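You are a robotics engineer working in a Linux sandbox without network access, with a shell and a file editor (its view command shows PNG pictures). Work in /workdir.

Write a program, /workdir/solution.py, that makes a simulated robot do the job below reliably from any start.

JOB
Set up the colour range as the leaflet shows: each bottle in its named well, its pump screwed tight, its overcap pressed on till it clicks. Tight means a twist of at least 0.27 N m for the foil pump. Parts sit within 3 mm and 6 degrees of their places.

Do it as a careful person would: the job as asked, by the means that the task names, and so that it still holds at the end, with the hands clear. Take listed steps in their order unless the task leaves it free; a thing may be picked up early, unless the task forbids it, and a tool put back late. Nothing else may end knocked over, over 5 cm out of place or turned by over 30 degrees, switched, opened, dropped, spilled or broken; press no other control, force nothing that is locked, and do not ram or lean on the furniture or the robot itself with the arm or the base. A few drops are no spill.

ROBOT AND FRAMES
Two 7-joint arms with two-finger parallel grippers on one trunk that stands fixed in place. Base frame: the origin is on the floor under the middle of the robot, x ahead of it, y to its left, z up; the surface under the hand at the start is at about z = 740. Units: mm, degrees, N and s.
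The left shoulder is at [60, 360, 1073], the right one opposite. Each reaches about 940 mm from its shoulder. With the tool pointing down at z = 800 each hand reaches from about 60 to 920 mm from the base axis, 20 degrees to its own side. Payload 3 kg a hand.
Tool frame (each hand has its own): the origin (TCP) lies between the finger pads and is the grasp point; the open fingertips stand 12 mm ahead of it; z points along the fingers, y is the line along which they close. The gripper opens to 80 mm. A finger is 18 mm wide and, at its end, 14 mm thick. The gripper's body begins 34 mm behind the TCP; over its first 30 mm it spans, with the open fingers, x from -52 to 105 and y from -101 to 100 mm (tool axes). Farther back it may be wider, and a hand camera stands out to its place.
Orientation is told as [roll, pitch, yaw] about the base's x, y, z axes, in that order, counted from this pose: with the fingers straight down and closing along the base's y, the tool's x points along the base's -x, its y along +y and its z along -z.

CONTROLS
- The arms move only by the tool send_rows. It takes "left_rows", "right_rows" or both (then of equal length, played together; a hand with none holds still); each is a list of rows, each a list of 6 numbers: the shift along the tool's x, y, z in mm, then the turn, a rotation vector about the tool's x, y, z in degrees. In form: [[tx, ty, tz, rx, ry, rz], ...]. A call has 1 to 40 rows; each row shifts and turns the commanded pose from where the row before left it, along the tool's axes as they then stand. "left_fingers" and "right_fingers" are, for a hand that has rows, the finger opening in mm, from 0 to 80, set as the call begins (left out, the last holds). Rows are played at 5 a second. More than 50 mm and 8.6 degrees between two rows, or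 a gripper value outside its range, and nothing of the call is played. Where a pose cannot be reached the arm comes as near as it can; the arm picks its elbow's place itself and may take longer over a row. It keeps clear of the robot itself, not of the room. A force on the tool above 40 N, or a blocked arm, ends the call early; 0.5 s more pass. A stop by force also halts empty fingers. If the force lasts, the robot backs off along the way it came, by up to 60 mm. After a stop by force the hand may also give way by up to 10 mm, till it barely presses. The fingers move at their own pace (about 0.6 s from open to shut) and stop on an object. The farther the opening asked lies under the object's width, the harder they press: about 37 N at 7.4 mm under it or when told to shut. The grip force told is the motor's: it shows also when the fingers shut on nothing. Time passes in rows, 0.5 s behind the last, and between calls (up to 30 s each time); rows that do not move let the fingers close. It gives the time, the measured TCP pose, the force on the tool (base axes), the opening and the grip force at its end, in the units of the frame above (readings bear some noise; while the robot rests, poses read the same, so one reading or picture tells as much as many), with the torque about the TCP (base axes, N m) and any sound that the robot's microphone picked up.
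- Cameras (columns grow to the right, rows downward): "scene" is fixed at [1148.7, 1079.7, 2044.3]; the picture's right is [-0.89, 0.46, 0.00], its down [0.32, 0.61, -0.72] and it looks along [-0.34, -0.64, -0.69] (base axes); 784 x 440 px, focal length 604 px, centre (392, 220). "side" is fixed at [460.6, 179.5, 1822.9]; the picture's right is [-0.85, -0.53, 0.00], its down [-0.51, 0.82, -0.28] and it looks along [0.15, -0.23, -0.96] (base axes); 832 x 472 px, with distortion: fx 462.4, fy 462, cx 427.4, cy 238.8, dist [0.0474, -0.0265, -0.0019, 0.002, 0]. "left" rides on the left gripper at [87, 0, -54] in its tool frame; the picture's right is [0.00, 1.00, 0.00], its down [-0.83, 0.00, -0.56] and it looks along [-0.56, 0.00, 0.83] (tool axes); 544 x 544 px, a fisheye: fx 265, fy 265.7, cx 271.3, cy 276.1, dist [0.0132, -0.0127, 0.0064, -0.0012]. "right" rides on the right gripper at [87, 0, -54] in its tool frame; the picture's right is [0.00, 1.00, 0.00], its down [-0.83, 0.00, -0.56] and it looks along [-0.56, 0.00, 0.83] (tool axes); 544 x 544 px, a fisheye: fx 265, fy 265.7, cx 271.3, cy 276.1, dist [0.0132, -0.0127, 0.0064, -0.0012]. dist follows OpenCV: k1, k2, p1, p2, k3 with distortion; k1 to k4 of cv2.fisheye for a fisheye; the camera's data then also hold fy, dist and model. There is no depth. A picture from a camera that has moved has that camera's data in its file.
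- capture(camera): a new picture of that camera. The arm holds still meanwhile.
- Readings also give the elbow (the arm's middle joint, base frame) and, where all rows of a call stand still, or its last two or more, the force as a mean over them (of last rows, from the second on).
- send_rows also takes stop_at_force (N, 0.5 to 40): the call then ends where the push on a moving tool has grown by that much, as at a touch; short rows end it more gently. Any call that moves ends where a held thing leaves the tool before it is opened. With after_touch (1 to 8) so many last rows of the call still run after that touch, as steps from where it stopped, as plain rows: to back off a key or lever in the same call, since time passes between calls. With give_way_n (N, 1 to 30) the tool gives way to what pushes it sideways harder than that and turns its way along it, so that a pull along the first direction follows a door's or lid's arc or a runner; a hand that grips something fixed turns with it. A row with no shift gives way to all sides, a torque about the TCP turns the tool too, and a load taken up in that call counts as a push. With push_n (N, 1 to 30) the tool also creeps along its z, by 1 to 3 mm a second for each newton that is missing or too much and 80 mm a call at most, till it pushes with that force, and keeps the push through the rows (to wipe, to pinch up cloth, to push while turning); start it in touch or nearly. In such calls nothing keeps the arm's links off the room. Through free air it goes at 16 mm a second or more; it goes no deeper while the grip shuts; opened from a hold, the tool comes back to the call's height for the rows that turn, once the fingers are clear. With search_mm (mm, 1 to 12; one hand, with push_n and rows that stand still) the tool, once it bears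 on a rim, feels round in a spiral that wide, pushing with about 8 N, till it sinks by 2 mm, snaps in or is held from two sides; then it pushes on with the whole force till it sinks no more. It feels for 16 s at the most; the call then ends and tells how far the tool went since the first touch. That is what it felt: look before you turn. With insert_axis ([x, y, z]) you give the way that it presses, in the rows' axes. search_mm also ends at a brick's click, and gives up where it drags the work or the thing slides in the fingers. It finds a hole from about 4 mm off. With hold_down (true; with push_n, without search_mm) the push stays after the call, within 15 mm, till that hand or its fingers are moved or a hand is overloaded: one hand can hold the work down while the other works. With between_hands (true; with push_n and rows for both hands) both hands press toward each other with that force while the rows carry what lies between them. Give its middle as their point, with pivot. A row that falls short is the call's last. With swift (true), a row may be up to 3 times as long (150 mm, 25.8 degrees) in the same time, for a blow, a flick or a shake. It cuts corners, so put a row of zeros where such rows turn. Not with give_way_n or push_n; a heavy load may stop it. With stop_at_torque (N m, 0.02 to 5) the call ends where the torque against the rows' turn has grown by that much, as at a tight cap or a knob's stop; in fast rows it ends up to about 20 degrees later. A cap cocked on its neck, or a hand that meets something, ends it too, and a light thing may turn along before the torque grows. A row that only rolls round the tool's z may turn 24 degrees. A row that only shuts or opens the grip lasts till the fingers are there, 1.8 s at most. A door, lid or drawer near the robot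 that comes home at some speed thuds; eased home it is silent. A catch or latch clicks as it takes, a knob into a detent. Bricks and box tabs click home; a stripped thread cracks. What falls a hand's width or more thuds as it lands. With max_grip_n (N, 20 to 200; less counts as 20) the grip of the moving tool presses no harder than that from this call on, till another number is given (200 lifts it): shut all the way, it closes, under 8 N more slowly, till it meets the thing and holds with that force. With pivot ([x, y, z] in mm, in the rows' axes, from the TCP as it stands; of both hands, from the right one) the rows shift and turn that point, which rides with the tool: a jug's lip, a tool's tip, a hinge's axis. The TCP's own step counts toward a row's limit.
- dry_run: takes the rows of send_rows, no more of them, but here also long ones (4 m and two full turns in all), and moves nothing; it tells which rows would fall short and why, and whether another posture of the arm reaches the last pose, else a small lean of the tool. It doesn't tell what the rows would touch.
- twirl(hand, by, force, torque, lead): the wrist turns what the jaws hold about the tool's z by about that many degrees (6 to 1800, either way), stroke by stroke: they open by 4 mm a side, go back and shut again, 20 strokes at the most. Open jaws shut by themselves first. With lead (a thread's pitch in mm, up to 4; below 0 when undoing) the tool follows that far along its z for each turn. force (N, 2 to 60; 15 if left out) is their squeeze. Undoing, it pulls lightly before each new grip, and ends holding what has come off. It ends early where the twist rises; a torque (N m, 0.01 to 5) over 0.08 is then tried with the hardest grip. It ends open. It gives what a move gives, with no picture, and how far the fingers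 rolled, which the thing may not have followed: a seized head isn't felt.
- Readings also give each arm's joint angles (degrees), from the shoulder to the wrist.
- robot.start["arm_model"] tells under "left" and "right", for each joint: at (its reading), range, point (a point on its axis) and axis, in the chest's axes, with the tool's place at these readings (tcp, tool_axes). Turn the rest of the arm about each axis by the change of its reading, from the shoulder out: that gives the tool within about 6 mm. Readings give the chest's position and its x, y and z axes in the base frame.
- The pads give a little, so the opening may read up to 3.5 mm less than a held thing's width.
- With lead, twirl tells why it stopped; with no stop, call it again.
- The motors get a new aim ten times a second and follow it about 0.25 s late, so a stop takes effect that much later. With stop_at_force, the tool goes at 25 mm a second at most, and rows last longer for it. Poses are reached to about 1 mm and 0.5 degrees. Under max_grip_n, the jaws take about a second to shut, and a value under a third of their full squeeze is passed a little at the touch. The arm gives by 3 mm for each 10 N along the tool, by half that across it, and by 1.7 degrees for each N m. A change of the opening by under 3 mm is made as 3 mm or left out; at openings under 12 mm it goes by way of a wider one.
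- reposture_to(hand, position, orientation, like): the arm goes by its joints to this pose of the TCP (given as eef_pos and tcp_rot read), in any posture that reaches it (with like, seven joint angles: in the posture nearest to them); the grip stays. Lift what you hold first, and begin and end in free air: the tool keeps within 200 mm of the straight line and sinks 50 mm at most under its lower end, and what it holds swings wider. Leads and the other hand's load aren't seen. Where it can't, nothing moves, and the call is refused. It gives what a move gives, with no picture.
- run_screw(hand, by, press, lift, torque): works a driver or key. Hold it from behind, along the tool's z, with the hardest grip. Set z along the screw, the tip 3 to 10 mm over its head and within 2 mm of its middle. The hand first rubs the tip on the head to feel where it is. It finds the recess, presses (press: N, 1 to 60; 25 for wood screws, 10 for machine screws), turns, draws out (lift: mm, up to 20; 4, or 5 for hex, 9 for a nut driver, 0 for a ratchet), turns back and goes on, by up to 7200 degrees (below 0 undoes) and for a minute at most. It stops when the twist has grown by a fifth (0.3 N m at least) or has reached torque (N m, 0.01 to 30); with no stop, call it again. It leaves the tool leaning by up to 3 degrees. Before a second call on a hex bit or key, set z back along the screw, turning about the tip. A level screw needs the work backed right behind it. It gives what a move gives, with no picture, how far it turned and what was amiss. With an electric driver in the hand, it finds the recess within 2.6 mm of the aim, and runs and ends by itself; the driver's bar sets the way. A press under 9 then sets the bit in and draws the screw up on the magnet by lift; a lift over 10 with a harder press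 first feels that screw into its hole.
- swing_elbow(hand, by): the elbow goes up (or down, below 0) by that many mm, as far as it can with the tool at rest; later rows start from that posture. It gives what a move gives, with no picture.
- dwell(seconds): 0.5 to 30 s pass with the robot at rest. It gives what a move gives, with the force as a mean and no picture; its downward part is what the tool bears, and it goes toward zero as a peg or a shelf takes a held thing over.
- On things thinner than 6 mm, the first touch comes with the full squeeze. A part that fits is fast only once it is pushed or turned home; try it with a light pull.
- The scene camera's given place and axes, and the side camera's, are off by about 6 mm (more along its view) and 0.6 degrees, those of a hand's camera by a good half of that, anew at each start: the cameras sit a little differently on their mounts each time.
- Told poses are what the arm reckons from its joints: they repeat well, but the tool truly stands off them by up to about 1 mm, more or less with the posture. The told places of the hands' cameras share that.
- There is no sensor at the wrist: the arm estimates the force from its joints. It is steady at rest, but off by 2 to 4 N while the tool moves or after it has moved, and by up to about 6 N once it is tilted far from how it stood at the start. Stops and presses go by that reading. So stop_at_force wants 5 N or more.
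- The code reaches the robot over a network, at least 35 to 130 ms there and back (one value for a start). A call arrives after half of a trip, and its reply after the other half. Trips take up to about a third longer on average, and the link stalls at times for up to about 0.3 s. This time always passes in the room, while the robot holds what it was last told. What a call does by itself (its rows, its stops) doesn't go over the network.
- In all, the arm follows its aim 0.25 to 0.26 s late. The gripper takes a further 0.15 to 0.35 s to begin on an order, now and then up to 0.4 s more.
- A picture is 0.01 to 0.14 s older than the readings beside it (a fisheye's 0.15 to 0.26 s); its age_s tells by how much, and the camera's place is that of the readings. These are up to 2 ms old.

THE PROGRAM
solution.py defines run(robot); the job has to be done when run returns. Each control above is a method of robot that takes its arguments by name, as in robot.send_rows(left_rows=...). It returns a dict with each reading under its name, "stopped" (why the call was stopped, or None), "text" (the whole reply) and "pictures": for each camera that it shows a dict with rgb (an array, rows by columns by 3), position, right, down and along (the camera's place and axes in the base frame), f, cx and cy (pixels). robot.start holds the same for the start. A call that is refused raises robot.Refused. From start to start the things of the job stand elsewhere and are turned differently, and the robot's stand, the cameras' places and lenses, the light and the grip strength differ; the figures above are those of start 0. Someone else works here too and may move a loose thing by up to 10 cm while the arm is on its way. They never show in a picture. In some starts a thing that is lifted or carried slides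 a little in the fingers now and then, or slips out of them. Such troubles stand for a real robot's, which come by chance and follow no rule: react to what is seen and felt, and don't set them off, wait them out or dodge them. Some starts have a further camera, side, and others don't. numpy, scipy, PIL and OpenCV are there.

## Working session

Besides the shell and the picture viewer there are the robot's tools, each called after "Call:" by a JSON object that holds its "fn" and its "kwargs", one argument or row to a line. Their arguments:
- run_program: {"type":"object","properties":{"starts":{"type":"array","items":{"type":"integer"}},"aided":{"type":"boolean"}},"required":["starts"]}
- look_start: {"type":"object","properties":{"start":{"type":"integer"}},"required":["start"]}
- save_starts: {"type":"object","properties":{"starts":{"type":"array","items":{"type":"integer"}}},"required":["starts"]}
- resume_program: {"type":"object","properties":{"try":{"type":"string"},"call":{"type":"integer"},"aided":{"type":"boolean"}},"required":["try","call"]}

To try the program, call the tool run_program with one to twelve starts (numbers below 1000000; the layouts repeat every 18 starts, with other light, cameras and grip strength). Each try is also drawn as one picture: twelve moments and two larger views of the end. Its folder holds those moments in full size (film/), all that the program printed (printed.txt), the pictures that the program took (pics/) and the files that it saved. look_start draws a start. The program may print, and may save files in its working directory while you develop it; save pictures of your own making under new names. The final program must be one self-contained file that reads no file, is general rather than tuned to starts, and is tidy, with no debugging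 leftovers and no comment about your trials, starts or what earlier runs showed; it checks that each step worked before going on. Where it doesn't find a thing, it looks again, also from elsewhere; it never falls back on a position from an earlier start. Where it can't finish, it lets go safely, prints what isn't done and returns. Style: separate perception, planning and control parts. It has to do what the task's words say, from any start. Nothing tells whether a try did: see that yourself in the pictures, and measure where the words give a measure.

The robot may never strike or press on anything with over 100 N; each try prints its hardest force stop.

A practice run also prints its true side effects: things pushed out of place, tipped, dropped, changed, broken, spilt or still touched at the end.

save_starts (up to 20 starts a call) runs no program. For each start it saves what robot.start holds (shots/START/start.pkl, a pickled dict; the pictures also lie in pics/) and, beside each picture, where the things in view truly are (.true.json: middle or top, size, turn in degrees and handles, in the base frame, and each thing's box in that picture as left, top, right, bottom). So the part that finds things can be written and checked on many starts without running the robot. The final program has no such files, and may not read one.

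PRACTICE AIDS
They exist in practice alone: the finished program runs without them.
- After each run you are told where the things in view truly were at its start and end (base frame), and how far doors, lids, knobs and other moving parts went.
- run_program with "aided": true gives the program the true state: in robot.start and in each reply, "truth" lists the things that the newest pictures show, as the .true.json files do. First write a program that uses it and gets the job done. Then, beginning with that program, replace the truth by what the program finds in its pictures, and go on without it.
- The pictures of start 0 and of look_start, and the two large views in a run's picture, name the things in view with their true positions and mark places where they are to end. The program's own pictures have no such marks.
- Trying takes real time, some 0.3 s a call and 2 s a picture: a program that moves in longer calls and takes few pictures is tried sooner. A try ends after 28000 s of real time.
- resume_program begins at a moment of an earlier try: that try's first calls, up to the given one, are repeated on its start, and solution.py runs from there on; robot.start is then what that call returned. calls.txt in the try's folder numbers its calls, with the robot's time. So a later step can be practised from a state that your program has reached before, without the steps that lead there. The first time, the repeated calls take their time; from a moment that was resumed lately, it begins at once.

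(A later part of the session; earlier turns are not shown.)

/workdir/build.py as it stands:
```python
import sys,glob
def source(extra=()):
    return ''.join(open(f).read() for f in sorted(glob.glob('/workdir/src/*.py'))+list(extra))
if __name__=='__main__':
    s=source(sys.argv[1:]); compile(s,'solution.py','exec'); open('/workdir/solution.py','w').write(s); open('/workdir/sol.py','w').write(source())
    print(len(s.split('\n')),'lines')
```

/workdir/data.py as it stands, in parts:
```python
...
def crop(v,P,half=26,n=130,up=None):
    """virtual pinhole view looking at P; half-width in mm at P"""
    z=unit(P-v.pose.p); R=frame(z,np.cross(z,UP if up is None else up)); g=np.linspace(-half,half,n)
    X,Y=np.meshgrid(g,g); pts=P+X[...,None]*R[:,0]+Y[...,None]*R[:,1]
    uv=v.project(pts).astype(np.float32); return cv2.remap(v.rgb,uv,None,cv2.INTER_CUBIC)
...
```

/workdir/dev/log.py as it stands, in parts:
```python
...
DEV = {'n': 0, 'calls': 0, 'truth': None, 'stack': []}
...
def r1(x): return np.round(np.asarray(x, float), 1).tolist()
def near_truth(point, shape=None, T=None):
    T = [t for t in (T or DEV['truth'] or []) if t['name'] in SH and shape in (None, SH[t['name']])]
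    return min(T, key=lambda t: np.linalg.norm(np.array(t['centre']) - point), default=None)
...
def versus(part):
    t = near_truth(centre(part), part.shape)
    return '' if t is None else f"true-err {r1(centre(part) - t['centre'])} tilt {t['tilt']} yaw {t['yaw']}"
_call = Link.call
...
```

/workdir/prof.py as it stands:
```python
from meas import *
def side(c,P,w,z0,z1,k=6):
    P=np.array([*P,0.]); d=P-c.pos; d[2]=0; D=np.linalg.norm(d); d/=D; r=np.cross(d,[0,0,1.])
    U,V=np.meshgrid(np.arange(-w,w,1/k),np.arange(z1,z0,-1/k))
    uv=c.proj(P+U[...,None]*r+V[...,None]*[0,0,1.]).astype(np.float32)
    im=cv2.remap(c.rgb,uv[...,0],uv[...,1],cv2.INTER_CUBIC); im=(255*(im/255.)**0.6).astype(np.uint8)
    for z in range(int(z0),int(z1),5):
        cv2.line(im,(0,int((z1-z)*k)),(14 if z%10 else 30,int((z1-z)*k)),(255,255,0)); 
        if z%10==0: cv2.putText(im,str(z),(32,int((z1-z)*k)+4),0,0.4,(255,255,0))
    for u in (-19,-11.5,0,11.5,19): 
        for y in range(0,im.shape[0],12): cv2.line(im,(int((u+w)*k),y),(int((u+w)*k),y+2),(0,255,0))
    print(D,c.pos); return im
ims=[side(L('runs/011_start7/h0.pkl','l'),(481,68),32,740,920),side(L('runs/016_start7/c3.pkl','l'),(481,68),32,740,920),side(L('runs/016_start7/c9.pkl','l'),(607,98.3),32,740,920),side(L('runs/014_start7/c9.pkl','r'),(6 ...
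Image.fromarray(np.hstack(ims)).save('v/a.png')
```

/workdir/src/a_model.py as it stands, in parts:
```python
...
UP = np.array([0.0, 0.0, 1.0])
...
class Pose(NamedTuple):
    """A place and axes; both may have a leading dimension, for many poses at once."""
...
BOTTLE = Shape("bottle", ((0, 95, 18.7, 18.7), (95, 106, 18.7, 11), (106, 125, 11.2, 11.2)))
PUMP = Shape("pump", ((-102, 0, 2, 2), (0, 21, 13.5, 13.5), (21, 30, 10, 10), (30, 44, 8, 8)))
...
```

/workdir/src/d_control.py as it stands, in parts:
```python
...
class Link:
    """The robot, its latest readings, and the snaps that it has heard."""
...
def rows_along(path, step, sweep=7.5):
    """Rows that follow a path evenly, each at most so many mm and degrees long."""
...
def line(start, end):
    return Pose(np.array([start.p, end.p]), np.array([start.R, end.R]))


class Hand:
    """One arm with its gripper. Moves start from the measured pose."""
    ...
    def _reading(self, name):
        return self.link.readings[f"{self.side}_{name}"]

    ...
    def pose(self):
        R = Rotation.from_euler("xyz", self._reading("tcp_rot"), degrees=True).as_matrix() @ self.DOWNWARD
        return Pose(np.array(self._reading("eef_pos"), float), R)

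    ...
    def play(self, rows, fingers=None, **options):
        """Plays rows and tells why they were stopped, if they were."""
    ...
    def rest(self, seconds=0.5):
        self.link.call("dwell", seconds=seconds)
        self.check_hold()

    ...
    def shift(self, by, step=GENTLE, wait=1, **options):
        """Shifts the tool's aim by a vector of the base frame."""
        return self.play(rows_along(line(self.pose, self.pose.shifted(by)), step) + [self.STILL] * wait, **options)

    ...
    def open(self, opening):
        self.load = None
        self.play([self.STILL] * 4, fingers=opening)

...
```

```bash
cd /workdir; sed -n '367,444p' runs/022_start7/log.txt | sed -E 's/true-err/te/; s/ r \[[^]]*\]//; s/ g [0-9.]+//' | cut -c1-230
```

```text
>> screw blue
   426 l 1  t 529.3 p [604.7, -29.0, 954.2] q7 6 F [2.0, 1.9, 0.1] Tz 0.03 w 40.8 pump [606.0, -30.0, 835.0] bottle [606.0, -30.0] yaw 11.0 tilt 0 rel 71.0 
   427 l 11 {'fingers': 41.0} t 532.1 p [606.1, -28.8, 954.5] q7 80 F [2.0, 0.5, 0.2] Tz 0.0 w 40.8 pump [606.0, -30.0, 835.0] bottle [606.0, -30.0] yaw 11.0 tilt 0 rel 71.0 
   pic 69 left
   refit pump@[605.3, -30.0, 893.5]ax[0.0, 0.0, 1.0] moved [-0.5, -1.1, 0.0] q 0.26 te [-0.7, 0.0, 0.5] tilt 0 yaw -60.0
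   430 l 4  t 534.8 p [606.0, -29.2, 907.4] q7 79 F [0.5, 1.5, 1.2] Tz 0.11 w 40.8 pump [606.0, -30.0, 835.0] bottle [606.0, -30.0] yaw 11.0 tilt 0 rel 71.0 
   431 l 3  t 536.0 p [605.4, -30.0, 907.9] q7 79 F [0.3, 0.6, 1.2] Tz 0.09 w 40.8 pump [606.0, -30.0, 835.0] bottle [606.0, -30.0] yaw 11.0 tilt 0 rel 71.0 
   432 l 3  t 537.1 p [605.2, -30.0, 906.6] q7 78 F [0.4, 0.4, 0.9] Tz 0.03 w 40.8 pump [606.0, -30.0, 835.0] bottle [606.0, -30.0] yaw 11.0 tilt 0 rel 71.0 
   433 l 3  t 538.3 p [605.3, -29.8, 907.8] q7 78 F [0.9, 0.2, 0.5] Tz 0.03 w 40.8 pump [606.0, -30.0, 835.0] bottle [606.0, -30.0] yaw 11.0 tilt 0 rel 71.0 
   434 l 7 {'force': 7.0} t 540.2 p [605.6, -29.8, 887.2] q7 78 F [-0.8, -0.1, -0.7] Tz 0.03 w 40.8 pump [606.0, -30.0, 835.0] bottle [606.0, -30.0] yaw 11.0 tilt 0 rel 71.0 
   435 l 4 {'n': 20.0, 'fingers': 0.0} t 542.6 p [605.6, -29.8, 887.2] q7 78 F [-1.0, -0.1, -0.7] Tz -0.01 w 26.8 pump [606.0, -30.0, 835.0] bottle [606.0, -30.0] yaw 11.0 tilt 0 rel 71.0 
   436 l 4 {'n': 200.0, 'fingers': 0.0} t 543.9 p [605.6, -29.8, 887.2] q7 78 F [-0.9, -0.1, -0.6] Tz 0.02 w 26.5 pump [606.0, -30.0, 835.0] bottle [606.0, -30.0] yaw 11.0 tilt 0 rel 71.0 
   437 l 4  t 545.3 p [605.0, -30.6, 886.9] q7 78 F [-1.4, 0.7, 11.3] Tz -0.02 w 26.5 pump [606.0, -30.0, 835.0] bottle [606.0, -30.0] yaw 11.0 tilt 0 rel 71.0 
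   438 l 4  t 546.6 p [605.2, -30.4, 886.8] q7 78 F [-1.1, 0.5, 20.2] Tz -0.02 w 26.4 pump [606.0, -30.0, 835.0] bottle [606.0, -30.0] yaw 11.0 tilt 0 rel 71.0 
   439 l 4  t 548.0 p [605.9, -30.3, 886.2] q7 78 F [-1.3, 0.7, 31.1] Tz 0.02 w 26.4 pump [606.0, -30.0, 835.0] bottle [606.0, -30.0] yaw 11.0 tilt 0 rel 71.0 
   440 l 3  t 549.1 p [605.2, -30.1, 886.6] q7 78 F [0.8, 0.6, 30.3] Tz -0.1 w 26.4 pump [606.0, -30.0, 835.0] bottle [606.0, -30.0] yaw 11.0 tilt 1 rel 71.0 
   441 l 7  t 551.1 p [605.3, -29.9, 885.6] q7 -6 F [-0.3, 2.3, 32.9] Tz 0.02 w 26.5 pump [606.0, -30.0, 834.0] bottle [606.0, -30.0] yaw 9.0 tilt 0 rel 160.0 
   442 l 3  t 552.2 p [604.7, -29.9, 885.7] q7 -6 F [1.0, 2.0, 30.6] Tz 0.04 w 26.4 pump [605.0, -30.0, 834.0] bottle [606.0, -30.0] yaw 9.0 tilt 0 rel 160.0 
   443 l 7  t 554.2 p [604.3, -29.8, 884.9] q7 -89 F [1.7, 2.3, 25.3] Tz 0.15 w 26.4 pump [605.0, -31.0, 833.0] bottle [605.0, -31.0] yaw 7.0 tilt 1 rel 249.0 
   444 l 4  t 555.5 p [604.6, -29.8, 884.8] q7 -89 F [0.4, 2.2, 30.5] Tz 0.14 w 26.4 pump [605.0, -31.0, 833.0] bottle [605.0, -31.0] yaw 7.0 tilt 1 rel 250.0 
   445 l 7  t 557.5 p [604.6, -30.7, 884.0] q7 -172 F [2.4, 1.1, 28.6] Tz 0.07 w 26.4 pump [605.0, -31.0, 832.0] bottle [605.0, -31.0] yaw 6.0 tilt 1 rel 340.0 
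   446 l 5  t 559.1 p [604.5, -31.6, 884.5] q7 -172 F [3.3, 2.6, 1.4] Tz 0.09 w 26.4 pump [604.0, -31.0, 833.0] bottle [604.0, -31.0] yaw 6.0 tilt 1 rel 340.0 
   447 l 3  t 560.2 p [604.7, -29.6, 884.3] q7 -173 F [2.2, 1.8, 1.8] Tz 0.01 w 26.4 pump [604.0, -30.0, 833.0] bottle [604.0, -30.0] yaw 6.0 tilt 0 rel 340.0 
   448 l 3  t 561.4 p [604.4, -29.0, 885.7] q7 -172 F [3.0, 0.9, 0.6] Tz 0.05 w 26.4 pump [604.0, -29.0, 834.0] bottle [604.0, -29.0] yaw 6.0 tilt 1 rel 340.0 
   449 l 3  t 562.5 p [604.3, -29.3, 884.7] q7 -172 F [2.9, 0.1, 0.9] Tz 0.07 w 26.4 pump [604.0, -29.0, 833.0] bottle [604.0, -29.0] yaw 6.0 tilt 0 rel 340.0 
   450 l 4 {'fingers': 41.0} t 564.1 p [604.4, -29.3, 884.6] q7 -173 F [1.6, 1.4, 1.4] Tz 0.07 w 41.4 pump [604.0, -29.0, 833.0] bottle [604.0, -29.0] yaw 6.0 tilt 0 rel 340.0 
   451 l 14  t 567.4 p [603.5, -29.8, 884.1] q7 79 F [0.2, 0.0, 0.0] Tz 0.17 w 41.4 pump [604.0, -29.0, 833.0] bottle [604.0, -29.0] yaw 6.0 tilt 0 rel 340.0 
   452 l 3  t 568.6 p [604.6, -29.0, 883.9] q7 79 F [0.2, 0.1, 0.6] Tz 0.11 w 41.4 pump [604.0, -29.0, 833.0] bottle [604.0, -29.0] yaw 6.0 tilt 0 rel 340.0 
   453 l 3  t 569.7 p [604.5, -29.8, 884.4] q7 79 F [0.6, -0.3, 0.8] Tz 0.06 w 41.4 pump [604.0, -29.0, 833.0] bottle [604.0, -29.0] yaw 6.0 tilt 0 rel 340.0 
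   454 l 3  t 570.9 p [604.5, -29.2, 884.3] q7 79 F [-0.4, -0.1, 1.3] Tz 0.03 w 41.4 pump [604.0, -29.0, 833.0] bottle [604.0, -29.0] yaw 6.0 tilt 0 rel 340.0 
   455 l 2 {'force': 7.0} t 571.8 p [604.4, -29.4, 885.5] q7 79 F [0.1, -0.4, 0.9] Tz 0.04 w 41.4 pump [604.0, -29.0, 833.0] bottle [604.0, -29.0] yaw 6.0 tilt 0 rel 340.0 
   456 l 4 {'n': 20.0, 'fingers': 0.0} t 574.2 p [604.5, -29.4, 885.5] q7 79 F [0.1, -0.3, 0.9] Tz 0.03 w 26.6 pump [604.0, -29.0, 833.0] bottle [604.0, -29.0] yaw 6.0 tilt 0 rel 340.0 
   457 l 4 {'n': 200.0, 'fingers': 0.0} t 575.5 p [604.5, -29.4, 885.5] q7 79 F [-0.1, -0.3, 0.9] Tz 0.03 w 26.2 pump [604.0, -29.0, 833.0] bottle [604.0, -29.0] yaw 6.0 tilt 0 rel 340.0 
   458 l 4  t 576.9 p [604.9, -29.4, 885.2] q7 79 F [-1.1, 0.2, 12.7] Tz 0.05 w 26.2 pump [605.0, -30.0, 833.0] bottle [605.0, -30.0] yaw 6.0 tilt 0 rel 340.0 
   459 l 4  t 578.2 p [605.5, -29.9, 885.2] q7 79 F [-1.7, 1.3, 24.1] Tz 0.04 w 26.2 pump [605.0, -30.0, 833.0] bottle [605.0, -30.0] yaw 6.0 tilt 0 rel 340.0 
   460 l 4  t 579.6 p [606.0, -29.8, 885.0] q7 78 F [-1.1, 0.2, 33.0] Tz 0.04 w 26.2 pump [606.0, -30.0, 832.0] bottle [606.0, -30.0] yaw 6.0 tilt 0 rel 340.0 
   461 l 3  t 580.8 p [605.4, -29.7, 884.9] q7 78 F [1.5, -0.6, 31.0] Tz 0.15 w 26.2 pump [605.0, -30.0, 832.0] bottle [605.0, -30.0] yaw 6.0 tilt 0 rel 340.0 
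   462 l 3  t 581.9 p [605.0, -29.9, 885.0] q7 78 F [3.0, 0.0, 33.9] Tz 0.13 w 26.2 pump [605.0, -30.0, 832.0] bottle [605.0, -30.0] yaw 6.0 tilt 0 rel 340.0 
   463 l 7  t 584.0 p [604.3, -30.2, 883.9] q7 -5 F [1.8, 0.1, 30.2] Tz 0.07 w 26.2 pump [605.0, -30.0, 832.0] bottle [605.0, -30.0] yaw 4.0 tilt 0 rel 70.0 
   464 l 3  t 585.1 p [604.7, -30.2, 883.8] q7 -5 F [0.9, -0.6, 29.6] Tz 0.08 w 26.2 pump [605.0, -30.0, 832.0] bottle [605.0, -30.0] yaw 4.0 tilt 0 rel 70.0 
   465 l 3  t 586.4 p [604.8, -30.1, 883.8] q7 -5 F [1.0, -0.4, 35.0] Tz -0.01 w 26.2 pump [605.0, -30.0, 832.0] bottle [605.0, -30.0] yaw 4.0 tilt 0 rel 70.0 
   466 l 3  t 587.5 p [604.7, -29.6, 884.0] q7 -6 F [2.0, -1.5, 33.4] Tz -0.06 w 26.2 pump [605.0, -30.0, 832.0] bottle [605.0, -30.0] yaw 3.0 tilt 0 rel 69.0 
   467 l 7  t 589.5 p [604.1, -29.6, 883.0] q7 -89 F [-0.9, -1.0, 31.0] Tz -0.12 w 26.1 pump [604.0, -30.0, 831.0] bottle [604.0, -30.0] yaw 2.0 tilt 0 rel 160.0 
   468 l 3  t 590.7 p [604.0, -29.6, 882.9] q7 -89 F [-1.0, -0.7, 32.4] Tz -0.12 w 26.1 pump [604.0, -30.0, 831.0] bottle [604.0, -30.0] yaw 2.0 tilt 0 rel 160.0 
   469 l 7  t 592.8 p [603.7, -29.7, 882.4] q7 -173 F [0.9, -1.2, 32.2] Tz 0.07 w 26.1 pump [604.0, -30.0, 830.0] bottle [604.0, -30.0] yaw -9.0 tilt 1 rel 241.0 
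   470 l 5  t 594.4 p [604.1, -29.7, 882.8] q7 -173 F [1.6, -1.2, 3.7] Tz 0.02 w 26.1 pump [604.0, -30.0, 831.0] bottle [604.0, -30.0] yaw -9.0 tilt 0 rel 241.0 
   471 l 3  t 595.5 p [604.1, -29.8, 882.9] q7 -172 F [1.4, -0.9, 1.5] Tz 0.03 w 26.1 pump [604.0, -30.0, 831.0] bottle [604.0, -30.0] yaw -9.0 tilt 0 rel 241.0 
   472 l 3  t 596.7 p [604.2, -29.8, 882.9] q7 -172 F [1.3, -0.7, 1.6] Tz 0.03 w 26.1 pump [604.0, -30.0, 831.0] bottle [604.0, -30.0] yaw -9.0 tilt 0 rel 241.0 
   473 l 3  t 597.8 p [604.5, -28.8, 883.1] q7 -173 F [0.8, -0.7, 0.9] Tz -0.02 w 26.1 pump [605.0, -29.0, 831.0] bottle [605.0, -29.0] yaw -9.0 tilt 0 rel 241.0 
   474 l 4 {'fingers': 41.0} t 599.4 p [604.5, -28.8, 883.1] q7 -173 F [0.8, -0.6, 0.8] Tz -0.03 w 41.1 pump [605.0, -29.0, 831.0] bottle [605.0, -29.0] yaw -9.0 tilt 0 rel 241.0 
   475 l 14  t 602.7 p [604.7, -28.5, 883.7] q7 80 F [0.2, -1.3, 0.9] Tz -0.15 w 41.1 pump [605.0, -29.0, 831.0] bottle [605.0, -29.0] yaw -9.0 tilt 0 rel 241.0 
   476 l 3  t 603.9 p [604.2, -30.1, 883.7] q7 79 F [0.0, -1.7, 0.8] Tz -0.14 w 41.1 pump [605.0, -29.0, 831.0] bottle [605.0, -29.0] yaw -9.0 tilt 0 rel 241.0 
   477 l 3  t 605.0 p [604.2, -28.7, 883.5] q7 80 F [0.4, -1.0, 0.8] Tz -0.05 w 41.1 pump [605.0, -29.0, 831.0] bottle [605.0, -29.0] yaw -9.0 tilt 0 rel 241.0 
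   478 l 3  t 606.2 p [604.2, -30.2, 883.6] q7 80 F [1.8, -0.3, 0.2] Tz -0.04 w 41.1 pump [605.0, -29.0, 831.0] bottle [605.0, -29.0] yaw -9.0 tilt 0 rel 241.0 
   479 l 2 {'force': 7.0} t 607.1 p [604.2, -30.2, 883.7] q7 80 F [1.7, -0.3, 0.3] Tz -0.02 w 41.1 pump [605.0, -29.0, 831.0] bottle [605.0, -29.0] yaw -9.0 tilt 0 rel 241.0 
   480 l 4 {'n': 20.0, 'fingers': 0.0} t 609.5 p [604.8, -29.7, 882.7] q7 80 F [1.6, -0.2, -0.1] Tz -0.01 w 26.2 pump [605.0, -29.0, 831.0] bottle [605.0, -29.0] yaw -9.0 tilt 0 rel 241.0 
   481 l 4 {'n': 200.0, 'fingers': 0.0} t 610.8 p [604.8, -29.7, 882.7] q7 80 F [1.5, -0.3, -0.1] Tz 0.0 w 25.9 pump [605.0, -29.0, 831.0] bottle [605.0, -29.0] yaw -9.0 tilt 0 rel 241.0 
   482 l 4  t 612.2 p [605.0, -29.6, 882.5] q7 80 F [0.9, 0.4, 9.0] Tz 0.04 w 25.9 pump [605.0, -29.0, 830.0] bottle [605.0, -29.0] yaw -9.0 tilt 0 rel 241.0 
   483 l 4  t 613.5 p [604.9, -30.0, 882.3] q7 80 F [1.0, 1.2, 20.5] Tz 0.03 w 25.9 pump [605.0, -29.0, 830.0] bottle [605.0, -29.0] yaw -9.0 tilt 0 rel 241.0 
   484 l 4  t 614.9 p [605.3, -30.0, 882.2] q7 80 F [0.0, 1.0, 31.3] Tz 0.03 w 25.9 pump [606.0, -30.0, 830.0] bottle [605.0, -30.0] yaw -9.0 tilt 0 rel 241.0 
   485 l 8 {'torque': 0.3} t 615.8 p [605.2, -30.6, 882.6] q7 78 F [1.1, 0.4, 4.3] Tz 0.0 w 25.9 pump [605.0, -30.0, 831.0] bottle [605.0, -30.0] yaw -10.0 tilt 0 rel 242.0 ['stopped in row 2 (left hand): the torque grew by the am
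   486 l 4  t 617.2 p [605.7, -30.3, 882.3] q7 78 F [0.5, 0.4, 16.0] Tz -0.01 w 25.9 pump [606.0, -30.0, 830.0] bottle [606.0, -30.0] yaw -10.0 tilt 0 rel 242.0 
   487 l 4  t 618.6 p [606.2, -30.1, 882.0] q7 78 F [-0.6, 0.3, 25.1] Tz 0.0 w 25.9 pump [606.0, -30.0, 830.0] bottle [606.0, -30.0] yaw -10.0 tilt 0 rel 242.0 
   488 l 4  t 619.9 p [605.7, -30.0, 882.0] q7 78 F [0.2, -0.1, 31.7] Tz -0.02 w 25.9 pump [606.0, -30.0, 830.0] bottle [606.0, -30.0] yaw -10.0 tilt 0 rel 242.0 
   489 l 3  t 621.1 p [604.9, -29.7, 882.1] q7 78 F [1.6, 0.6, 32.8] Tz -0.04 w 25.9 pump [606.0, -30.0, 830.0] bottle [606.0, -30.0] yaw -10.0 tilt 1 rel 242.0 
   490 l 2  t 622.0 p [604.0, -30.5, 882.1] q7 50 F [-2.6, -0.3, 33.5] Tz 0.28 w 25.9 pump [605.0, -30.0, 830.0] bottle [604.0, -30.0] yaw -37.0 tilt 0 rel 245.0 
   491 l 3  t 623.2 p [603.8, -30.0, 882.1] q7 50 F [-1.5, -0.5, 31.1] Tz 0.16 w 25.9 pump [605.0, -30.0, 830.0] bottle [604.0, -30.0] yaw -38.0 tilt 1 rel 244.0 
   492 l 2  t 624.1 p [604.1, -29.5, 882.0] q7 23 F [-0.6, 0.8, 30.1] Tz 0.09 w 25.9 pump [605.0, -30.0, 830.0] bottle [605.0, -30.0] yaw -67.0 tilt 0 rel 245.0 
   493 l 3  t 625.3 p [604.2, -29.2, 882.0] q7 23 F [0.2, 1.5, 31.6] Tz 0.01 w 25.9 pump [605.0, -29.0, 830.0] bottle [605.0, -30.0] yaw -68.0 tilt 1 rel 244.0 
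   494 l 2  t 626.3 p [604.5, -29.2, 881.9] q7 -5 F [-1.3, 2.5, 32.3] Tz 0.16 w 25.9 pump [605.0, -29.0, 830.0] bottle [605.0, -29.0] yaw -97.0 tilt 0 rel 245.0 
   495 l 4  t 627.6 p [605.0, -29.2, 882.4] q7 -5 F [0.9, 1.2, 4.3] Tz 0.14 w 25.9 pump [605.0, -30.0, 831.0] bottle [605.0, -30.0] yaw -97.0 tilt 0 rel 245.0 
   496 l 3  t 628.8 p [605.0, -29.2, 882.4] q7 -5 F [0.9, 1.5, 4.7] Tz 0.16 w 25.9 pump [605.0, -30.0, 831.0] bottle [605.0, -30.0] yaw -97.0 tilt 0 rel 245.0 
   497 l 3  t 629.9 p [604.1, -29.3, 882.4] q7 -4 F [2.9, -0.3, 2.3] Tz 0.16 w 25.9 pump [605.0, -30.0, 831.0] bottle [605.0, -30.0] yaw -98.0 tilt 0 rel 244.0 
   498 l 3  t 631.1 p [604.6, -29.7, 882.6] q7 -4 F [2.7, -1.1, 1.9] Tz 0.18 w 25.9 pump [605.0, -30.0, 831.0] bottle [605.0, -30.0] yaw -98.0 tilt 1 rel 244.0 
   499 l 4 {'fingers': 41.0} t 632.8 p [604.3, -28.8, 882.4] q7 -4 F [0.4, 1.1, 1.6] Tz 0.22 w 40.9 pump [605.0, -29.0, 831.0] bottle [605.0, -29.0] yaw -98.0 tilt 0 rel 244.0 
   500 l 4  t 634.2 p [603.6, -29.5, 927.2] q7 -3 F [1.6, 0.2, -0.5] Tz 0.02 w 40.9 pump [605.0, -29.0, 831.0] bottle [605.0, -29.0] yaw -98.0 tilt 0 rel 244.0 
   pic 70 left
   refit pump@[603.8, -27.9, 889.0]ax[0.0, 0.0, 1.0] moved [-0.5, 1.6, 0.0] q 0.26 te [-1.2, 1.1, 0.0] tilt 0 yaw 18.0
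```

```bash
cd /workdir; ls runs | tr '\n' ' '; ls runs/022_start7 | grep -v '^v' ; ls -l --time-style=full-iso runs/019*/printed.txt | awk '{print $7,$9}'; head -c 600 runs/022_start7/calls.txt; ls runs/022_start7/pics | wc -l; cat dev/prof.py; sed -n '531,559p' runs/022_start7/log.txt | sed -E 's/ t [0-9.]+ / /; s/ q7 -?[0-9]+//; s/true-err/te/; s/ Tz -?[0-9.]+//; s/ g [0-9.]+//; s/ r \[[^]]*\]//' | cut -c1-150
```

```text
002_start0 003_start0 003_start1 003_start2 003_start3 003_start4 003_start5 003_start6 003_start7 003_start8 004_start10 004_start11 004_start12 004_start13 004_start14 004_start15 004_start16 004_start17 004_start9 005_start12 005_start7 006_start7 007_start12 008_start7 009_start7 010_start7 011_start7 012_start7 013_start7 014_start7 015_start7 016_start7 017_start7 018_start0 019_start18 019_start19 019_start20 019_start21 019_start22 019_start23 019_start24 019_start25 019_start26 020_start7 021_start4 022_start7 calls.txt
film
film.png
log.txt
pics
printed.txt
solution.py
04:13:07.318799740 runs/019_start18/printed.txt
04:13:27.257998980 runs/019_start19/printed.txt
04:13:30.599207543 runs/019_start20/printed.txt
04:13:06.650839217 runs/019_start21/printed.txt
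04:13:30.741999087 runs/019_start22/printed.txt
04:13:07.472703992 runs/019_start23/printed.txt
04:13:48.889999648 runs/019_start24/printed.txt
04:13:30.593067108 runs/019_start25/printed.txt
04:13:07.612732645 runs/019_start26/printed.txt
1 0.8 s dry_run
2 3.5 s send_rows
3 3.6 s dry_run
4 5.9 s send_rows
5 7.0 s dwell
6 7.0 s capture
7 7.3 s dry_run
8 9.9 s send_rows
9 10.9 s dwell
10 11.0 s capture
11 11.3 s dry_run
12 14.0 s send_rows
13 15.1 s dwell
14 15.1 s capture
15 15.4 s dry_run
16 17.7 s send_rows
17 18.8 s dwell
18 18.9 s capture
19 19.1 s dry_run
20 22.1 s send_rows
21 23.1 s dwell
22 23.2 s capture
23 23.4 s dry_run
24 25.6 s send_rows
25 26.7 s dwell
26 26.7 s capture
27 27.0 s dry_run
28 29.2 s send_rows
29 30.3 s dwell
30 30.3 s capture
31 30.6 s dry_run
32 34.9 s send_rows
33 35.0 s dry_run
34 39.5 s send_rows266
def _run(robot):
    job = Job(robot); eyes, arms = job.eyes, job.arms
    eyes.STILL_THERE = -1
    eyes.survey(); w = job.world
    pumps = w.all_loose(PUMP)
    for p, az, el, d in ((pumps[0], 90, 8, 130), (pumps[0], 160, 8, 130), (pumps[2], 180, 8, 130), (pumps[2], 180, 35, 130), (pumps[0], 120, 50, 130), (pumps[0], 180, 80, 150)):
        eyes.look(Wish(p.point(22), az, el, d), subject=p)
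    for b in w.all_loose(BOTTLE):
        if b.lying:
            for s in (110, 20):
                for k in (90, 270): eyes.look(Wish(b.point(s), bearing(b.axis) + k, 80, 140), subject=b)
        else:
            eyes.look(Wish(b.point(110), 120, 10, 140), subject=b)
    for c in w.all_loose(CAP)[:3]:
        eyes.look(Wish(c.middle, bearing(c.axis) + 90, 70, 120), subject=c)
>> insert clear
   632 r 3  p [484.8, -423.9, 1050.3] F [-1.2, -1.2, -1.0] w 25.9 te [-1.2, 2.1, 0.0] tilt 0 yaw -90.0 
   633 r 10  p [604.0, -157.3, 1034.4] F [-0.9, 0.0, -1.5] w 25.9 te [-2.0, 1.5, 0.1] tilt 0 yaw -90.0 
   pic 99 right
   636 r 2  p [605.2, -157.8, 1015.3] F [-0.2, 2.3, -0.3] w 25.9 te [-1.8, 1.1, 0.0] tilt 0 yaw -90.0 
   pic 100 right
   refit clear bottle@[604.5, -159.0, 820.5]ax[0.0, 0.0, 1.0] moved [-0.5, -1.6, 0.0] q 0.02 te [0.5, -1.0, 0.5] tilt 0 yaw -55.0
   639 r 34 {'force': 7.0} p [605.9, -157.9, 1003.0] F [0.9, 0.8, 0.9] w 25.9 te [-2.0, 2.0, -0.3] tilt 0 yaw -90.0 ["stopped in row 6 (right hand): t
   640 r 30 {'force': 7.0} p [605.5, -157.1, 1003.1] F [-0.2, -1.3, 0.4] w 25.9 te [-1.4, 1.8, -0.2] tilt 0 yaw -90.0 ["stopped in row 3 (right hand):
   641 r 2  p [605.5, -157.1, 1004.8] F [-0.7, -0.5, -0.9] w 25.9 te [-1.5, 1.8, 0.5] tilt 0 yaw -90.0 
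   642 r 3  p [606.2, -158.0, 1005.5] F [-0.9, -0.2, -0.2] w 25.9 te [-1.8, 1.9, -0.8] tilt 0 yaw -90.0 
   643 r 3  p [606.6, -157.6, 1005.6] F [-2.0, 1.8, 0.0] w 25.9 te [-1.6, 1.6, -0.7] tilt 0 yaw -90.0 
   644 r 31 {'force': 7.0} p [607.2, -157.9, 1002.8] F [-1.7, 0.4, 2.4] w 25.9 te [-1.8, 1.3, -0.5] tilt 0 yaw -90.0 ["stopped in row 4 (right hand): 
   645 r 30 {'force': 7.0} p [607.3, -157.1, 1003.0] F [-1.9, -0.6, -1.0] w 25.9 te [-1.4, 1.1, -0.3] tilt 0 yaw -90.0 ["stopped in row 2 (right hand)
   646 r 2  p [606.9, -157.1, 1004.5] F [-2.5, -0.7, -1.7] w 25.9 te [-1.2, 1.1, 0.2] tilt 0 yaw -90.0 
   647 r 3  p [604.7, -156.4, 1005.7] F [-2.0, 0.1, -0.7] w 25.9 te [-1.4, 1.8, 0.4] tilt 0 yaw -90.0 
   648 r 3  p [604.7, -156.3, 1005.7] F [-2.6, 1.1, -1.0] w 25.9 te [-2.1, 1.5, -0.6] tilt 0 yaw -90.0 
   649 r 3  p [605.6, -155.8, 1005.4] F [-1.9, -0.4, -1.0] w 25.9 te [-1.6, 1.4, 0.1] tilt 0 yaw -90.0 
   650 r 31 {'force': 7.0} p [605.9, -155.6, 1002.7] F [-3.1, 0.4, 0.3] w 25.9 te [-2.2, 1.6, -0.6] tilt 0 yaw -90.0 ["stopped in row 3 (right hand): 
   651 r 30 {'force': 7.0} p [606.0, -155.8, 1002.7] F [1.0, 2.4, 1.3] w 25.9 te [-2.0, 1.2, -0.6] tilt 0 yaw -90.0 ["stopped in row 3 (right hand): t
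   652 r 2  p [605.7, -155.7, 1005.1] F [-2.1, 0.3, 2.0] w 25.9 te [-1.5, 1.3, -0.2] tilt 0 yaw -90.0 
   653 r 3  p [603.4, -157.6, 1005.0] F [0.1, -0.6, 1.5] w 25.9 te [-1.8, 1.4, -0.3] tilt 0 yaw -90.0 
   654 r 31 {'force': 7.0} p [603.1, -157.4, 889.5] F [-2.4, 2.1, 3.7] w 25.9 te [-2.1, 1.6, 0.2] tilt 0 yaw -90.0 
   655 r 2  p [603.1, -157.4, 889.6] F [-1.8, 2.3, -1.1] w 25.9 te [-2.1, 1.6, 0.3] tilt 0 yaw -90.0 
>> let_stand clear
   656 r 4 {'fingers': 41.0} p [603.0, -157.4, 889.6] F [-1.5, 2.1, -1.8] w 40.9  
   657 r 4  p [602.8, -157.5, 934.4] F [-0.6, 1.5, -0.1] w 40.9  
   pic 101 right
   refit pump@[603.0, -157.8, 893.5]ax[0.0, 0.0, 1.0] moved [-1.9, -0.4, 0.0] q 0.20 te [-1.0, 1.2, 0.5] tilt 0 yaw -90.0
```

```bash
cd /workdir; sed -n '814,823p;887,932p' runs/022_start7/log.txt | sed -E 's/ t [0-9.]+ / /; s/ q7 -?[0-9]+//; s/true-err/te/; s/ Tz -?[0-9.]+//; s/ r \[[^]]*\]//' | cut -c1-170; grep -E "vote|find" runs/022_start7/log.txt | cut -c1-250
```

```text
>> orient overcap@[473.5, -116.3, 761.5]ax[0.89, 0.46, 0.0]
   868 r 11  p [479.3, -112.7, 1027.4] F [-2.4, 1.9, -0.6] w 26.5 g 41.2 te [-1.4, 0.0, 0.1] tilt 21 yaw -35.0 
   869 r 6  p [480.3, -113.5, 939.2] F [-1.4, -0.4, -0.1] w 26.5 g 41.3 te [-1.2, -0.6, 0.0] tilt 21 yaw -35.0 
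   pic 108 right
   873 r 5  p [479.1, -113.3, 1027.2] F [-4.8, 1.2, 0.5] w 26.5 g 41.2 te [-1.4, -0.4, -0.0] tilt 21 yaw -35.0 
   874 r 25  p [468.5, -119.1, 1028.5] F [-1.9, 0.7, 1.0] w 26.5 g 41.3 te [0.1, 0.0, -0.7] tilt 21 yaw 146.0 
   875 r 6  p [467.8, -120.1, 938.4] F [-0.7, 0.1, -0.5] w 26.5 g 41.0 te [-0.4, -0.1, -0.9] tilt 21 yaw 145.0 
   pic 109 right
   refit overcap@[473.5, -116.3, 761.5]ax[0.9, 0.44, 0.0] moved [-0.0, 0.0, 0.0] q 0.17 te [-0.5, 0.7, 0.5] tilt 90 yaw 27.0
   vote -0.32 2 truth says -1
>> pick T(overcap@[644.9, 197.7, 761.5]ax[-0.07, 1.0, -0.0] -> [603.8, -27.9, 902.0] left phi -45 cost 2.2)
   947 r 18  p [332.3, -430.6, 1188.6] F [-2.7, 1.1, -1.0] w 40.5 g 0.1  
   949 l 17 {'fingers': 37.0} p [644.5, 202.5, 929.8] F [2.0, 1.8, 1.0] w 37.2 g 0.1  
   pic 120 left
   refit overcap@[644.6, 196.8, 761.5]ax[-0.09, 1.0, 0.0] moved [-0.3, -0.9, 0.0] q 0.40 te [-0.4, -0.2, 0.5] tilt 90 yaw -85.0
   952 l 12  p [644.0, 200.9, 796.9] F [2.4, 2.0, 1.7] w 37.2 g 0.0  
   pic 121 left
   refit overcap@[644.9, 196.2, 761.5]ax[-0.08, 1.0, 0.0] moved [0.3, -0.6, 0.0] q 0.47 te [-0.1, -0.8, 0.5] tilt 90 yaw -85.0
   955 l 3  p [645.0, 201.6, 797.2] F [1.5, 1.7, 1.6] w 37.2 g 0.0  
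   956 l 3  p [644.3, 200.8, 797.3] F [1.8, 1.9, 1.1] w 37.2 g 0.1  
   957 l 3  p [645.2, 201.6, 796.2] F [1.5, 1.7, 0.2] w 37.2 g 0.1  
   958 l 7 {'force': 7.0} p [645.2, 202.0, 767.7] F [-1.2, 1.1, 1.2] w 37.2 g 0.1  
   959 l 4 {'n': 20.0, 'fingers': 0.0} p [645.3, 202.0, 767.8] F [-1.1, 1.2, 1.4] w 22.1 g 16.6  
   960 l 2  p [644.5, 201.7, 786.7] F [-0.2, 0.7, -0.1] w 22.1 g 17.0 te [-0.0, -0.0, 0.4] tilt 89 yaw -137.0 
>> insert blue
   962 l 7  p [645.2, 201.3, 933.5] F [3.3, 0.3, 1.6] w 22.1 g 16.7 te [0.7, -0.4, 0.2] tilt 89 yaw -134.0 
   963 l 28  p [605.4, -22.3, 956.9] F [1.8, -0.7, 1.3] w 22.1 g 17.2 te [0.2, 0.2, -0.8] tilt 1 yaw 59.0 
   pic 122 left
   966 l 2  p [607.2, -22.6, 942.5] F [1.9, 0.5, 0.1] w 22.1 g 16.8 te [0.0, -0.1, -0.2] tilt 1 yaw 59.0 
   pic 123 left
   refit pump@[605.8, -27.9, 889.0]ax[0.0, 0.0, 1.0] moved [2.0, 0.0, 0.0] q 0.20 te [0.8, 1.1, 0.0] tilt 0 yaw 18.0
   969 l 3  p [609.4, -22.7, 942.6] F [1.1, -0.5, 0.8] w 22.1 g 16.7 te [0.2, -0.1, -0.2] tilt 1 yaw 59.0 
   970 l 3  p [608.8, -21.7, 942.6] F [1.0, 0.0, 1.0] w 22.1 g 16.9 te [0.6, 0.9, -1.2] tilt 1 yaw 59.0 
   971 l 3  p [609.4, -22.5, 942.6] F [1.0, 0.5, 1.4] w 22.1 g 16.9 te [0.3, 0.0, -0.1] tilt 1 yaw 59.0 
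   972 l 11 {'force': 7.0} p [609.0, -23.4, 907.3] F [1.1, -0.1, 6.9] w 22.1 g 17.1 te [-0.1, 0.1, -0.4] tilt 1 yaw 59.0 
   973 l 2  p [609.0, -23.4, 907.5] F [1.3, -0.4, 3.2] w 22.1 g 16.5 te [-0.1, 0.1, -0.2] tilt 1 yaw 59.0 
>> let_stand blue
   974 l 4 {'fingers': 37.0} p [609.0, -23.4, 907.5] F [1.4, -0.4, 2.2] w 37.1 g 0.1  
   975 l 4  p [608.8, -23.3, 952.4] F [2.3, 1.3, 0.3] w 37.1 g 0.2  
   pic 124 left
   refit overcap@[609.5, -23.6, 902.0]ax[0.0, 0.0, 1.0] moved [3.7, 4.3, 0.0] q 0.23 te [4.5, 5.4, 0.0] tilt 0 yaw 59.0
>> press blue
   979 l 1  p [608.9, -23.2, 957.6] F [2.1, 1.3, 0.2] w 37.1 g 0.1  
   980 l 26 {'fingers': 0.0} p [609.7, -23.4, 952.6] F [-0.1, -0.4, -0.4] w 0.3 g 0.1  
   981 l 2  p [609.3, -24.3, 937.9] F [1.7, 1.6, 1.8] w 0.3 g 0.0  
   982 l 3  p [609.9, -23.4, 937.9] F [1.5, 0.7, 0.7] w 0.3 g 0.0  
   983 l 3  p [609.0, -23.6, 937.0] F [1.9, -0.1, 1.4] w 0.3 g 0.0  
   984 l 3  p [609.8, -23.1, 938.0] F [1.5, 0.2, 0.5] w 0.3 g 0.1  
   985 l 6 {'force': 7.0} p [610.3, -24.0, 928.5] F [0.8, 0.5, 2.0] w 0.3 g 0.0  ["stopped in row 6 (left hand): the force on the tool changed by as much as was asked; th
   986 l 4 {'force': 7.0} p [610.7, -24.5, 928.5] F [0.5, 0.8, 2.5] w 0.3 g 0.0  ["stopped in row 4 (left hand): the force on the tool changed by as much as was asked; th
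   987 l 4  p [611.3, -24.6, 927.8] F [0.1, 0.6, 12.0] w 0.3 g 0.0  
   988 l 3  p [609.6, -23.9, 927.8] F [0.6, -0.2, 14.2] w 0.3 g 0.1  
   989 l 3  p [609.9, -23.9, 926.5] F [0.0, -0.1, 17.9] w 0.3 g 0.0  ['heard: snap']
   990 l 3  p [609.9, -23.7, 926.4] F [0.5, 0.1, 19.6] w 0.3 g 0.0  
   991 l 3  p [610.2, -24.2, 926.9] F [0.5, 0.1, 4.3] w 0.3 g 0.0  
   992 l 4  p [609.9, -23.9, 971.3] F [0.5, 0.0, 0.2] w 0.3 g 0.0  
   find bottle False 20 [([503.6, 276.6], 0.45), ([477.5, 131.2], 0.41), ([698.3, 346.7], 0.39), ([480.6, 68.3], 0.33), ([546.7, 397.8], 0.18), ([762.0, 58.6], 0.0), ([848.0, 85.6], -0.0)]
   find overcap True 20 [([473.5, -116.3], 0.37), ([644.3, 197.4], 0.37), ([424.6, 87.8], 0.29), ([446.2, 9.4], 0.29), ([689.8, 135.5], 0.24), ([599.2, 96.7], 0.05), ([611.0, 432.0], 0.02)]
   find pump True 4 [([558.0, -154.2], 0.12), ([453.0, -220.7], 0.12), ([450.5, -426.3], 0.11)]
   find pump True 10 [([746.8, -99.4], 0.16), ([552.6, -105.7], 0.1), ([801.5, 79.5], 0.06)]
   find pump True 4 [([732.8, -170.4], 0.14), ([545.2, -139.5], 0.09), ([520.5, -268.1], 0.07)]
   find pump True 10 [([553.6, -51.3], 0.11), ([553.1, -112.3], 0.1), ([401.8, -181.5], 0.07)]
   find pump True 20 [([536.4, -680.1], 0.17), ([378.3, -165.4], 0.12), ([477.0, -475.8], 0.11)]
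   vote -0.32 2 truth says -1
   vote -0.02 2 truth says -1
   vote -0.09 4 truth says -1
   vote 0.31 2 truth says +1
   vote -0.28 2 truth says -1
   vote -0.46 2 truth says -1
```

```bash
cd /workdir; sed -n '272,280p' runs/022_start7/calls.txt; cat > dev/ins.py <<'EOF'
def _run(robot):
    link = Link(robot); hand = Hand(link, 'left')
    class J: pass
    J.arms = J; J.hands = {'left': hand}; DEV['job'] = J
    def tr():
        T = DEV['truth']; p, b = near_truth(hand.pose.p - 55 * UP, PUMP), near_truth(hand.pose.p - 75 * UP, BOTTLE)
        return f"pump {p['centre']} t{p['tilt']} bottle {b['centre']} t{b['tilt']}"
    def note(*a):
        with open('notes.txt', 'a') as f: f.write(' '.join(str(x) for x in a) + '\n')
    def pic(name):
        hand.rest(); Image.fromarray(robot.capture(camera='left')['pictures']['left']['rgb']).save(name + '.png')
    R0 = hand.pose.R
    hand.rest(); pic('a')
    c = np.array([604.3, 98.0, 902.5])
    for dx, dy in [(0, 0), (-1, 0), (0, -1), (-1, -1), (-1, 1), (-2, 0), (0, 1), (1, -1), (0, -2), (-2, -1), (-1, -2), (1, 1), (1, 0), (-2, 1), (-3, 0), (0, 2)]:
        hand.play(rows_along(line(hand.pose, Pose(c + [dx, dy, 0], R0)), 12) + [Hand.STILL] * 2)
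        s = hand.shift(-14 * UP, 3.5, stop_at_force=7)
        note(dx, dy, r1(hand.pose.p), bool(s), r1(hand._reading('ft_force')), tr())
        if hand.pose.p[2] > 893 and (dx, dy) in ((0, 0), (-1, 0)):
            s = hand.shift(-14 * UP, 3.5, stop_at_force=20)
            note('   20N', r1(hand.pose.p), bool(s), r1(hand._reading('ft_force')), tr())
        hand.shift((c[2] - hand.pose.p[2]) * UP, 6)
EOF
python build.py dev/log.py dev/ins.py
```

```text
272 343.1 s capture
273 344.5 s send_rows
274 345.6 s send_rows
275 346.8 s send_rows
276 353.8 s send_rows
277 354.9 s send_rows
278 355.8 s send_rows
279 357.0 s send_rows
280 358.1 s send_rows
2085 lines
```

Call:
{"fn": "resume_program", "kwargs": {
  "try": "022_start7",
  "call": 278,
  "aided": true
}}

```text
start 7: the program ran to its end; ended at 418 s after 53 calls; force stops 0; side effects: range pump is still touched; picture: runs/023_start7/film.png
truly, at the start (base frame, mm): display bottle middle [478.0, 131.0, 812.0], turned -11.0 degrees; display bottle middle [699.0, 346.0, 812.0], turned -84.0 degrees; display bottle middle [504.0, 276.0, 812.0], turned 12.0 degrees; display bottle middle [481.0, 68.0, 812.0], turned -154.0 degrees; display bottle middle [547.0, 397.0, 812.0], turned 66.0 degrees; foil pump middle [487.0, -226.0, 829.0], turned -90.0 degrees; pump overcap middle [425.0, 87.0, 761.0], turned 25.0 degrees; foil pump middle [487.0, -276.0, 829.0], turned -90.0 degrees; pump overcap middle [691.0, 135.0, 761.0], turned -172.0 degrees; foil pump middle [487.0, -326.0, 829.0], turned -90.0 degrees; pump overcap middle [645.0, 197.0, 761.0], turned -85.0 degrees; foil pump middle [487.0, -376.0, 829.0], turned -90.0 degrees; pump overcap middle [447.0, 9.0, 761.0],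 turned -64.0 degrees; foil pump middle [487.0, -426.0, 829.0], turned -90.0 degrees; pump overcap middle [474.0, -117.0, 761.0], turned 27.0 degrees; second foil pump head middle [487.0, -276.0, 901.0], slid to -0.0 (shut 0.0, open 5.0)
truly, at the end (base frame, mm): display bottle middle [606.0, 97.0, 820.0], turned -11.0 degrees; display bottle middle [605.0, 35.0, 820.0], turned -114.0 degrees; display bottle middle [606.0, -30.0, 820.0], turned 11.0 degrees; display bottle middle [605.0, -95.0, 820.0], turned -168.0 degrees; display bottle middle [604.0, -158.0, 820.0], turned -55.0 degrees; foil pump middle [605.0, 100.0, 849.0], turned -30.0 degrees; pump overcap middle [425.0, 87.0, 761.0], turned 25.0 degrees; foil pump middle [487.0, -276.0, 829.0], turned -90.0 degrees; pump overcap middle [691.0, 135.0, 761.0], turned -172.0 degrees; foil pump middle [487.0, -326.0, 829.0], turned -90.0 degrees; pump overcap middle [645.0, 197.0, 761.0], turned -85.0 degrees; foil pump middle [487.0, -376.0, 829.0], turned -90.0 degrees; pump overcap middle [447.0, 9.0, 761.0], turned -64.0 degrees; foil pump middle [487.0, -426.0, 829.0], turned -90.0 degrees; pump overcap middle [474.0, -117.0, 761.0], turned 27.0 degrees; first foil pump head middle [605.0, 100.0, 921.0], slid to -0.0 (shut 0.0, open 5.0)
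truly, parts that move: second foil pump head slides from 0 (shut) to 5 (open) mm: -0 at the start, -0 to -0 on the way, -0 at the end; first foil pump head slides from 0 (shut) to 5 (open) mm: -0 at the start, -0 to -0 on the way, -0 at the end; third foil pump head slides from 0 (shut) to 5 (open) mm: -0 at the start, -0 to -0 on the way, -0 at the end; fifth foil pump head slides from 0 (shut) to 5 (open) mm: -0 at the start, -0 to -0 on the way, -0 at the end
```

```bash
cd /workdir; cat runs/023_start7/notes.txt; tail -1 runs/023_start7/log.txt; python -c "
from PIL import Image
im=Image.open('runs/023_start7/a.png').crop((170,170,380,420)).resize((840,1000),Image.LANCZOS); im.save('v/a.png')"
```

```text
0 0 [605.0, 99.0, 899.0] True [0.6, 0.2, 2.3] pump [606.0, 99.0, 846.0] t0 bottle [605.0, 98.0, 820.0] t0
   20N [606.0, 97.4, 899.0] True [1.2, 0.8, 3.7] pump [607.0, 97.0, 846.0] t0 bottle [606.0, 98.0, 820.0] t0
-1 0 [604.9, 98.2, 898.7] True [1.5, 0.2, 1.3] pump [605.0, 98.0, 846.0] t0 bottle [606.0, 98.0, 820.0] t0
   20N [606.4, 96.2, 899.1] True [0.1, 1.5, 4.2] pump [607.0, 95.0, 846.0] t1 bottle [606.0, 98.0, 820.0] t0
0 -1 [605.0, 96.6, 898.9] True [1.2, 0.5, 0.6] pump [606.0, 96.0, 846.0] t0 bottle [606.0, 98.0, 820.0] t0
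-1 -1 [603.6, 97.0, 898.8] True [1.7, 0.7, -0.1] pump [605.0, 97.0, 846.0] t0 bottle [606.0, 98.0, 820.0] t0
-1 1 [603.7, 99.0, 898.9] True [1.9, 0.9, 2.2] pump [604.0, 99.0, 846.0] t0 bottle [606.0, 98.0, 820.0] t0
-2 0 [602.7, 97.8, 898.7] True [0.7, 1.7, 2.7] pump [603.0, 98.0, 846.0] t0 bottle [606.0, 98.0, 820.0] t0
0 1 [604.4, 99.1, 898.6] True [2.0, 0.5, 1.3] pump [605.0, 99.0, 846.0] t0 bottle [606.0, 98.0, 820.0] t0
1 -1 [605.6, 97.1, 898.8] True [0.9, 0.9, 2.2] pump [606.0, 97.0, 846.0] t0 bottle [606.0, 97.0, 820.0] t0
0 -2 [605.4, 95.7, 898.5] True [0.5, 0.8, 1.1] pump [606.0, 95.0, 846.0] t0 bottle [606.0, 97.0, 820.0] t0
-2 -1 [603.1, 97.1, 898.9] True [0.5, 1.7, 2.6] pump [603.0, 97.0, 846.0] t1 bottle [606.0, 97.0, 820.0] t0
-1 -2 [603.9, 96.2, 898.9] True [-1.0, 1.5, 0.9] pump [605.0, 96.0, 846.0] t0 bottle [606.0, 97.0, 820.0] t0
1 1 [605.5, 98.8, 898.8] True [2.6, 0.5, 1.7] pump [606.0, 99.0, 846.0] t0 bottle [606.0, 97.0, 820.0] t0
1 0 [605.4, 98.0, 898.7] True [1.2, -0.6, 2.6] pump [606.0, 98.0, 846.0] t0 bottle [606.0, 97.0, 820.0] t0
-2 1 [602.4, 98.7, 898.9] True [2.3, 0.4, 3.4] pump [603.0, 99.0, 846.0] t0 bottle [606.0, 97.0, 820.0] t0
-3 0 [601.2, 98.1, 898.8] True [0.9, 2.0, 1.4] pump [602.0, 98.0, 846.0] t0 bottle [606.0, 97.0, 820.0] t0
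0 2 [604.9, 99.8, 898.8] True [1.2, -0.5, 1.4] pump [605.0, 100.0, 846.0] t0 bottle [606.0, 97.0, 820.0] t0
end; real 117 pics 0 calls 52
```

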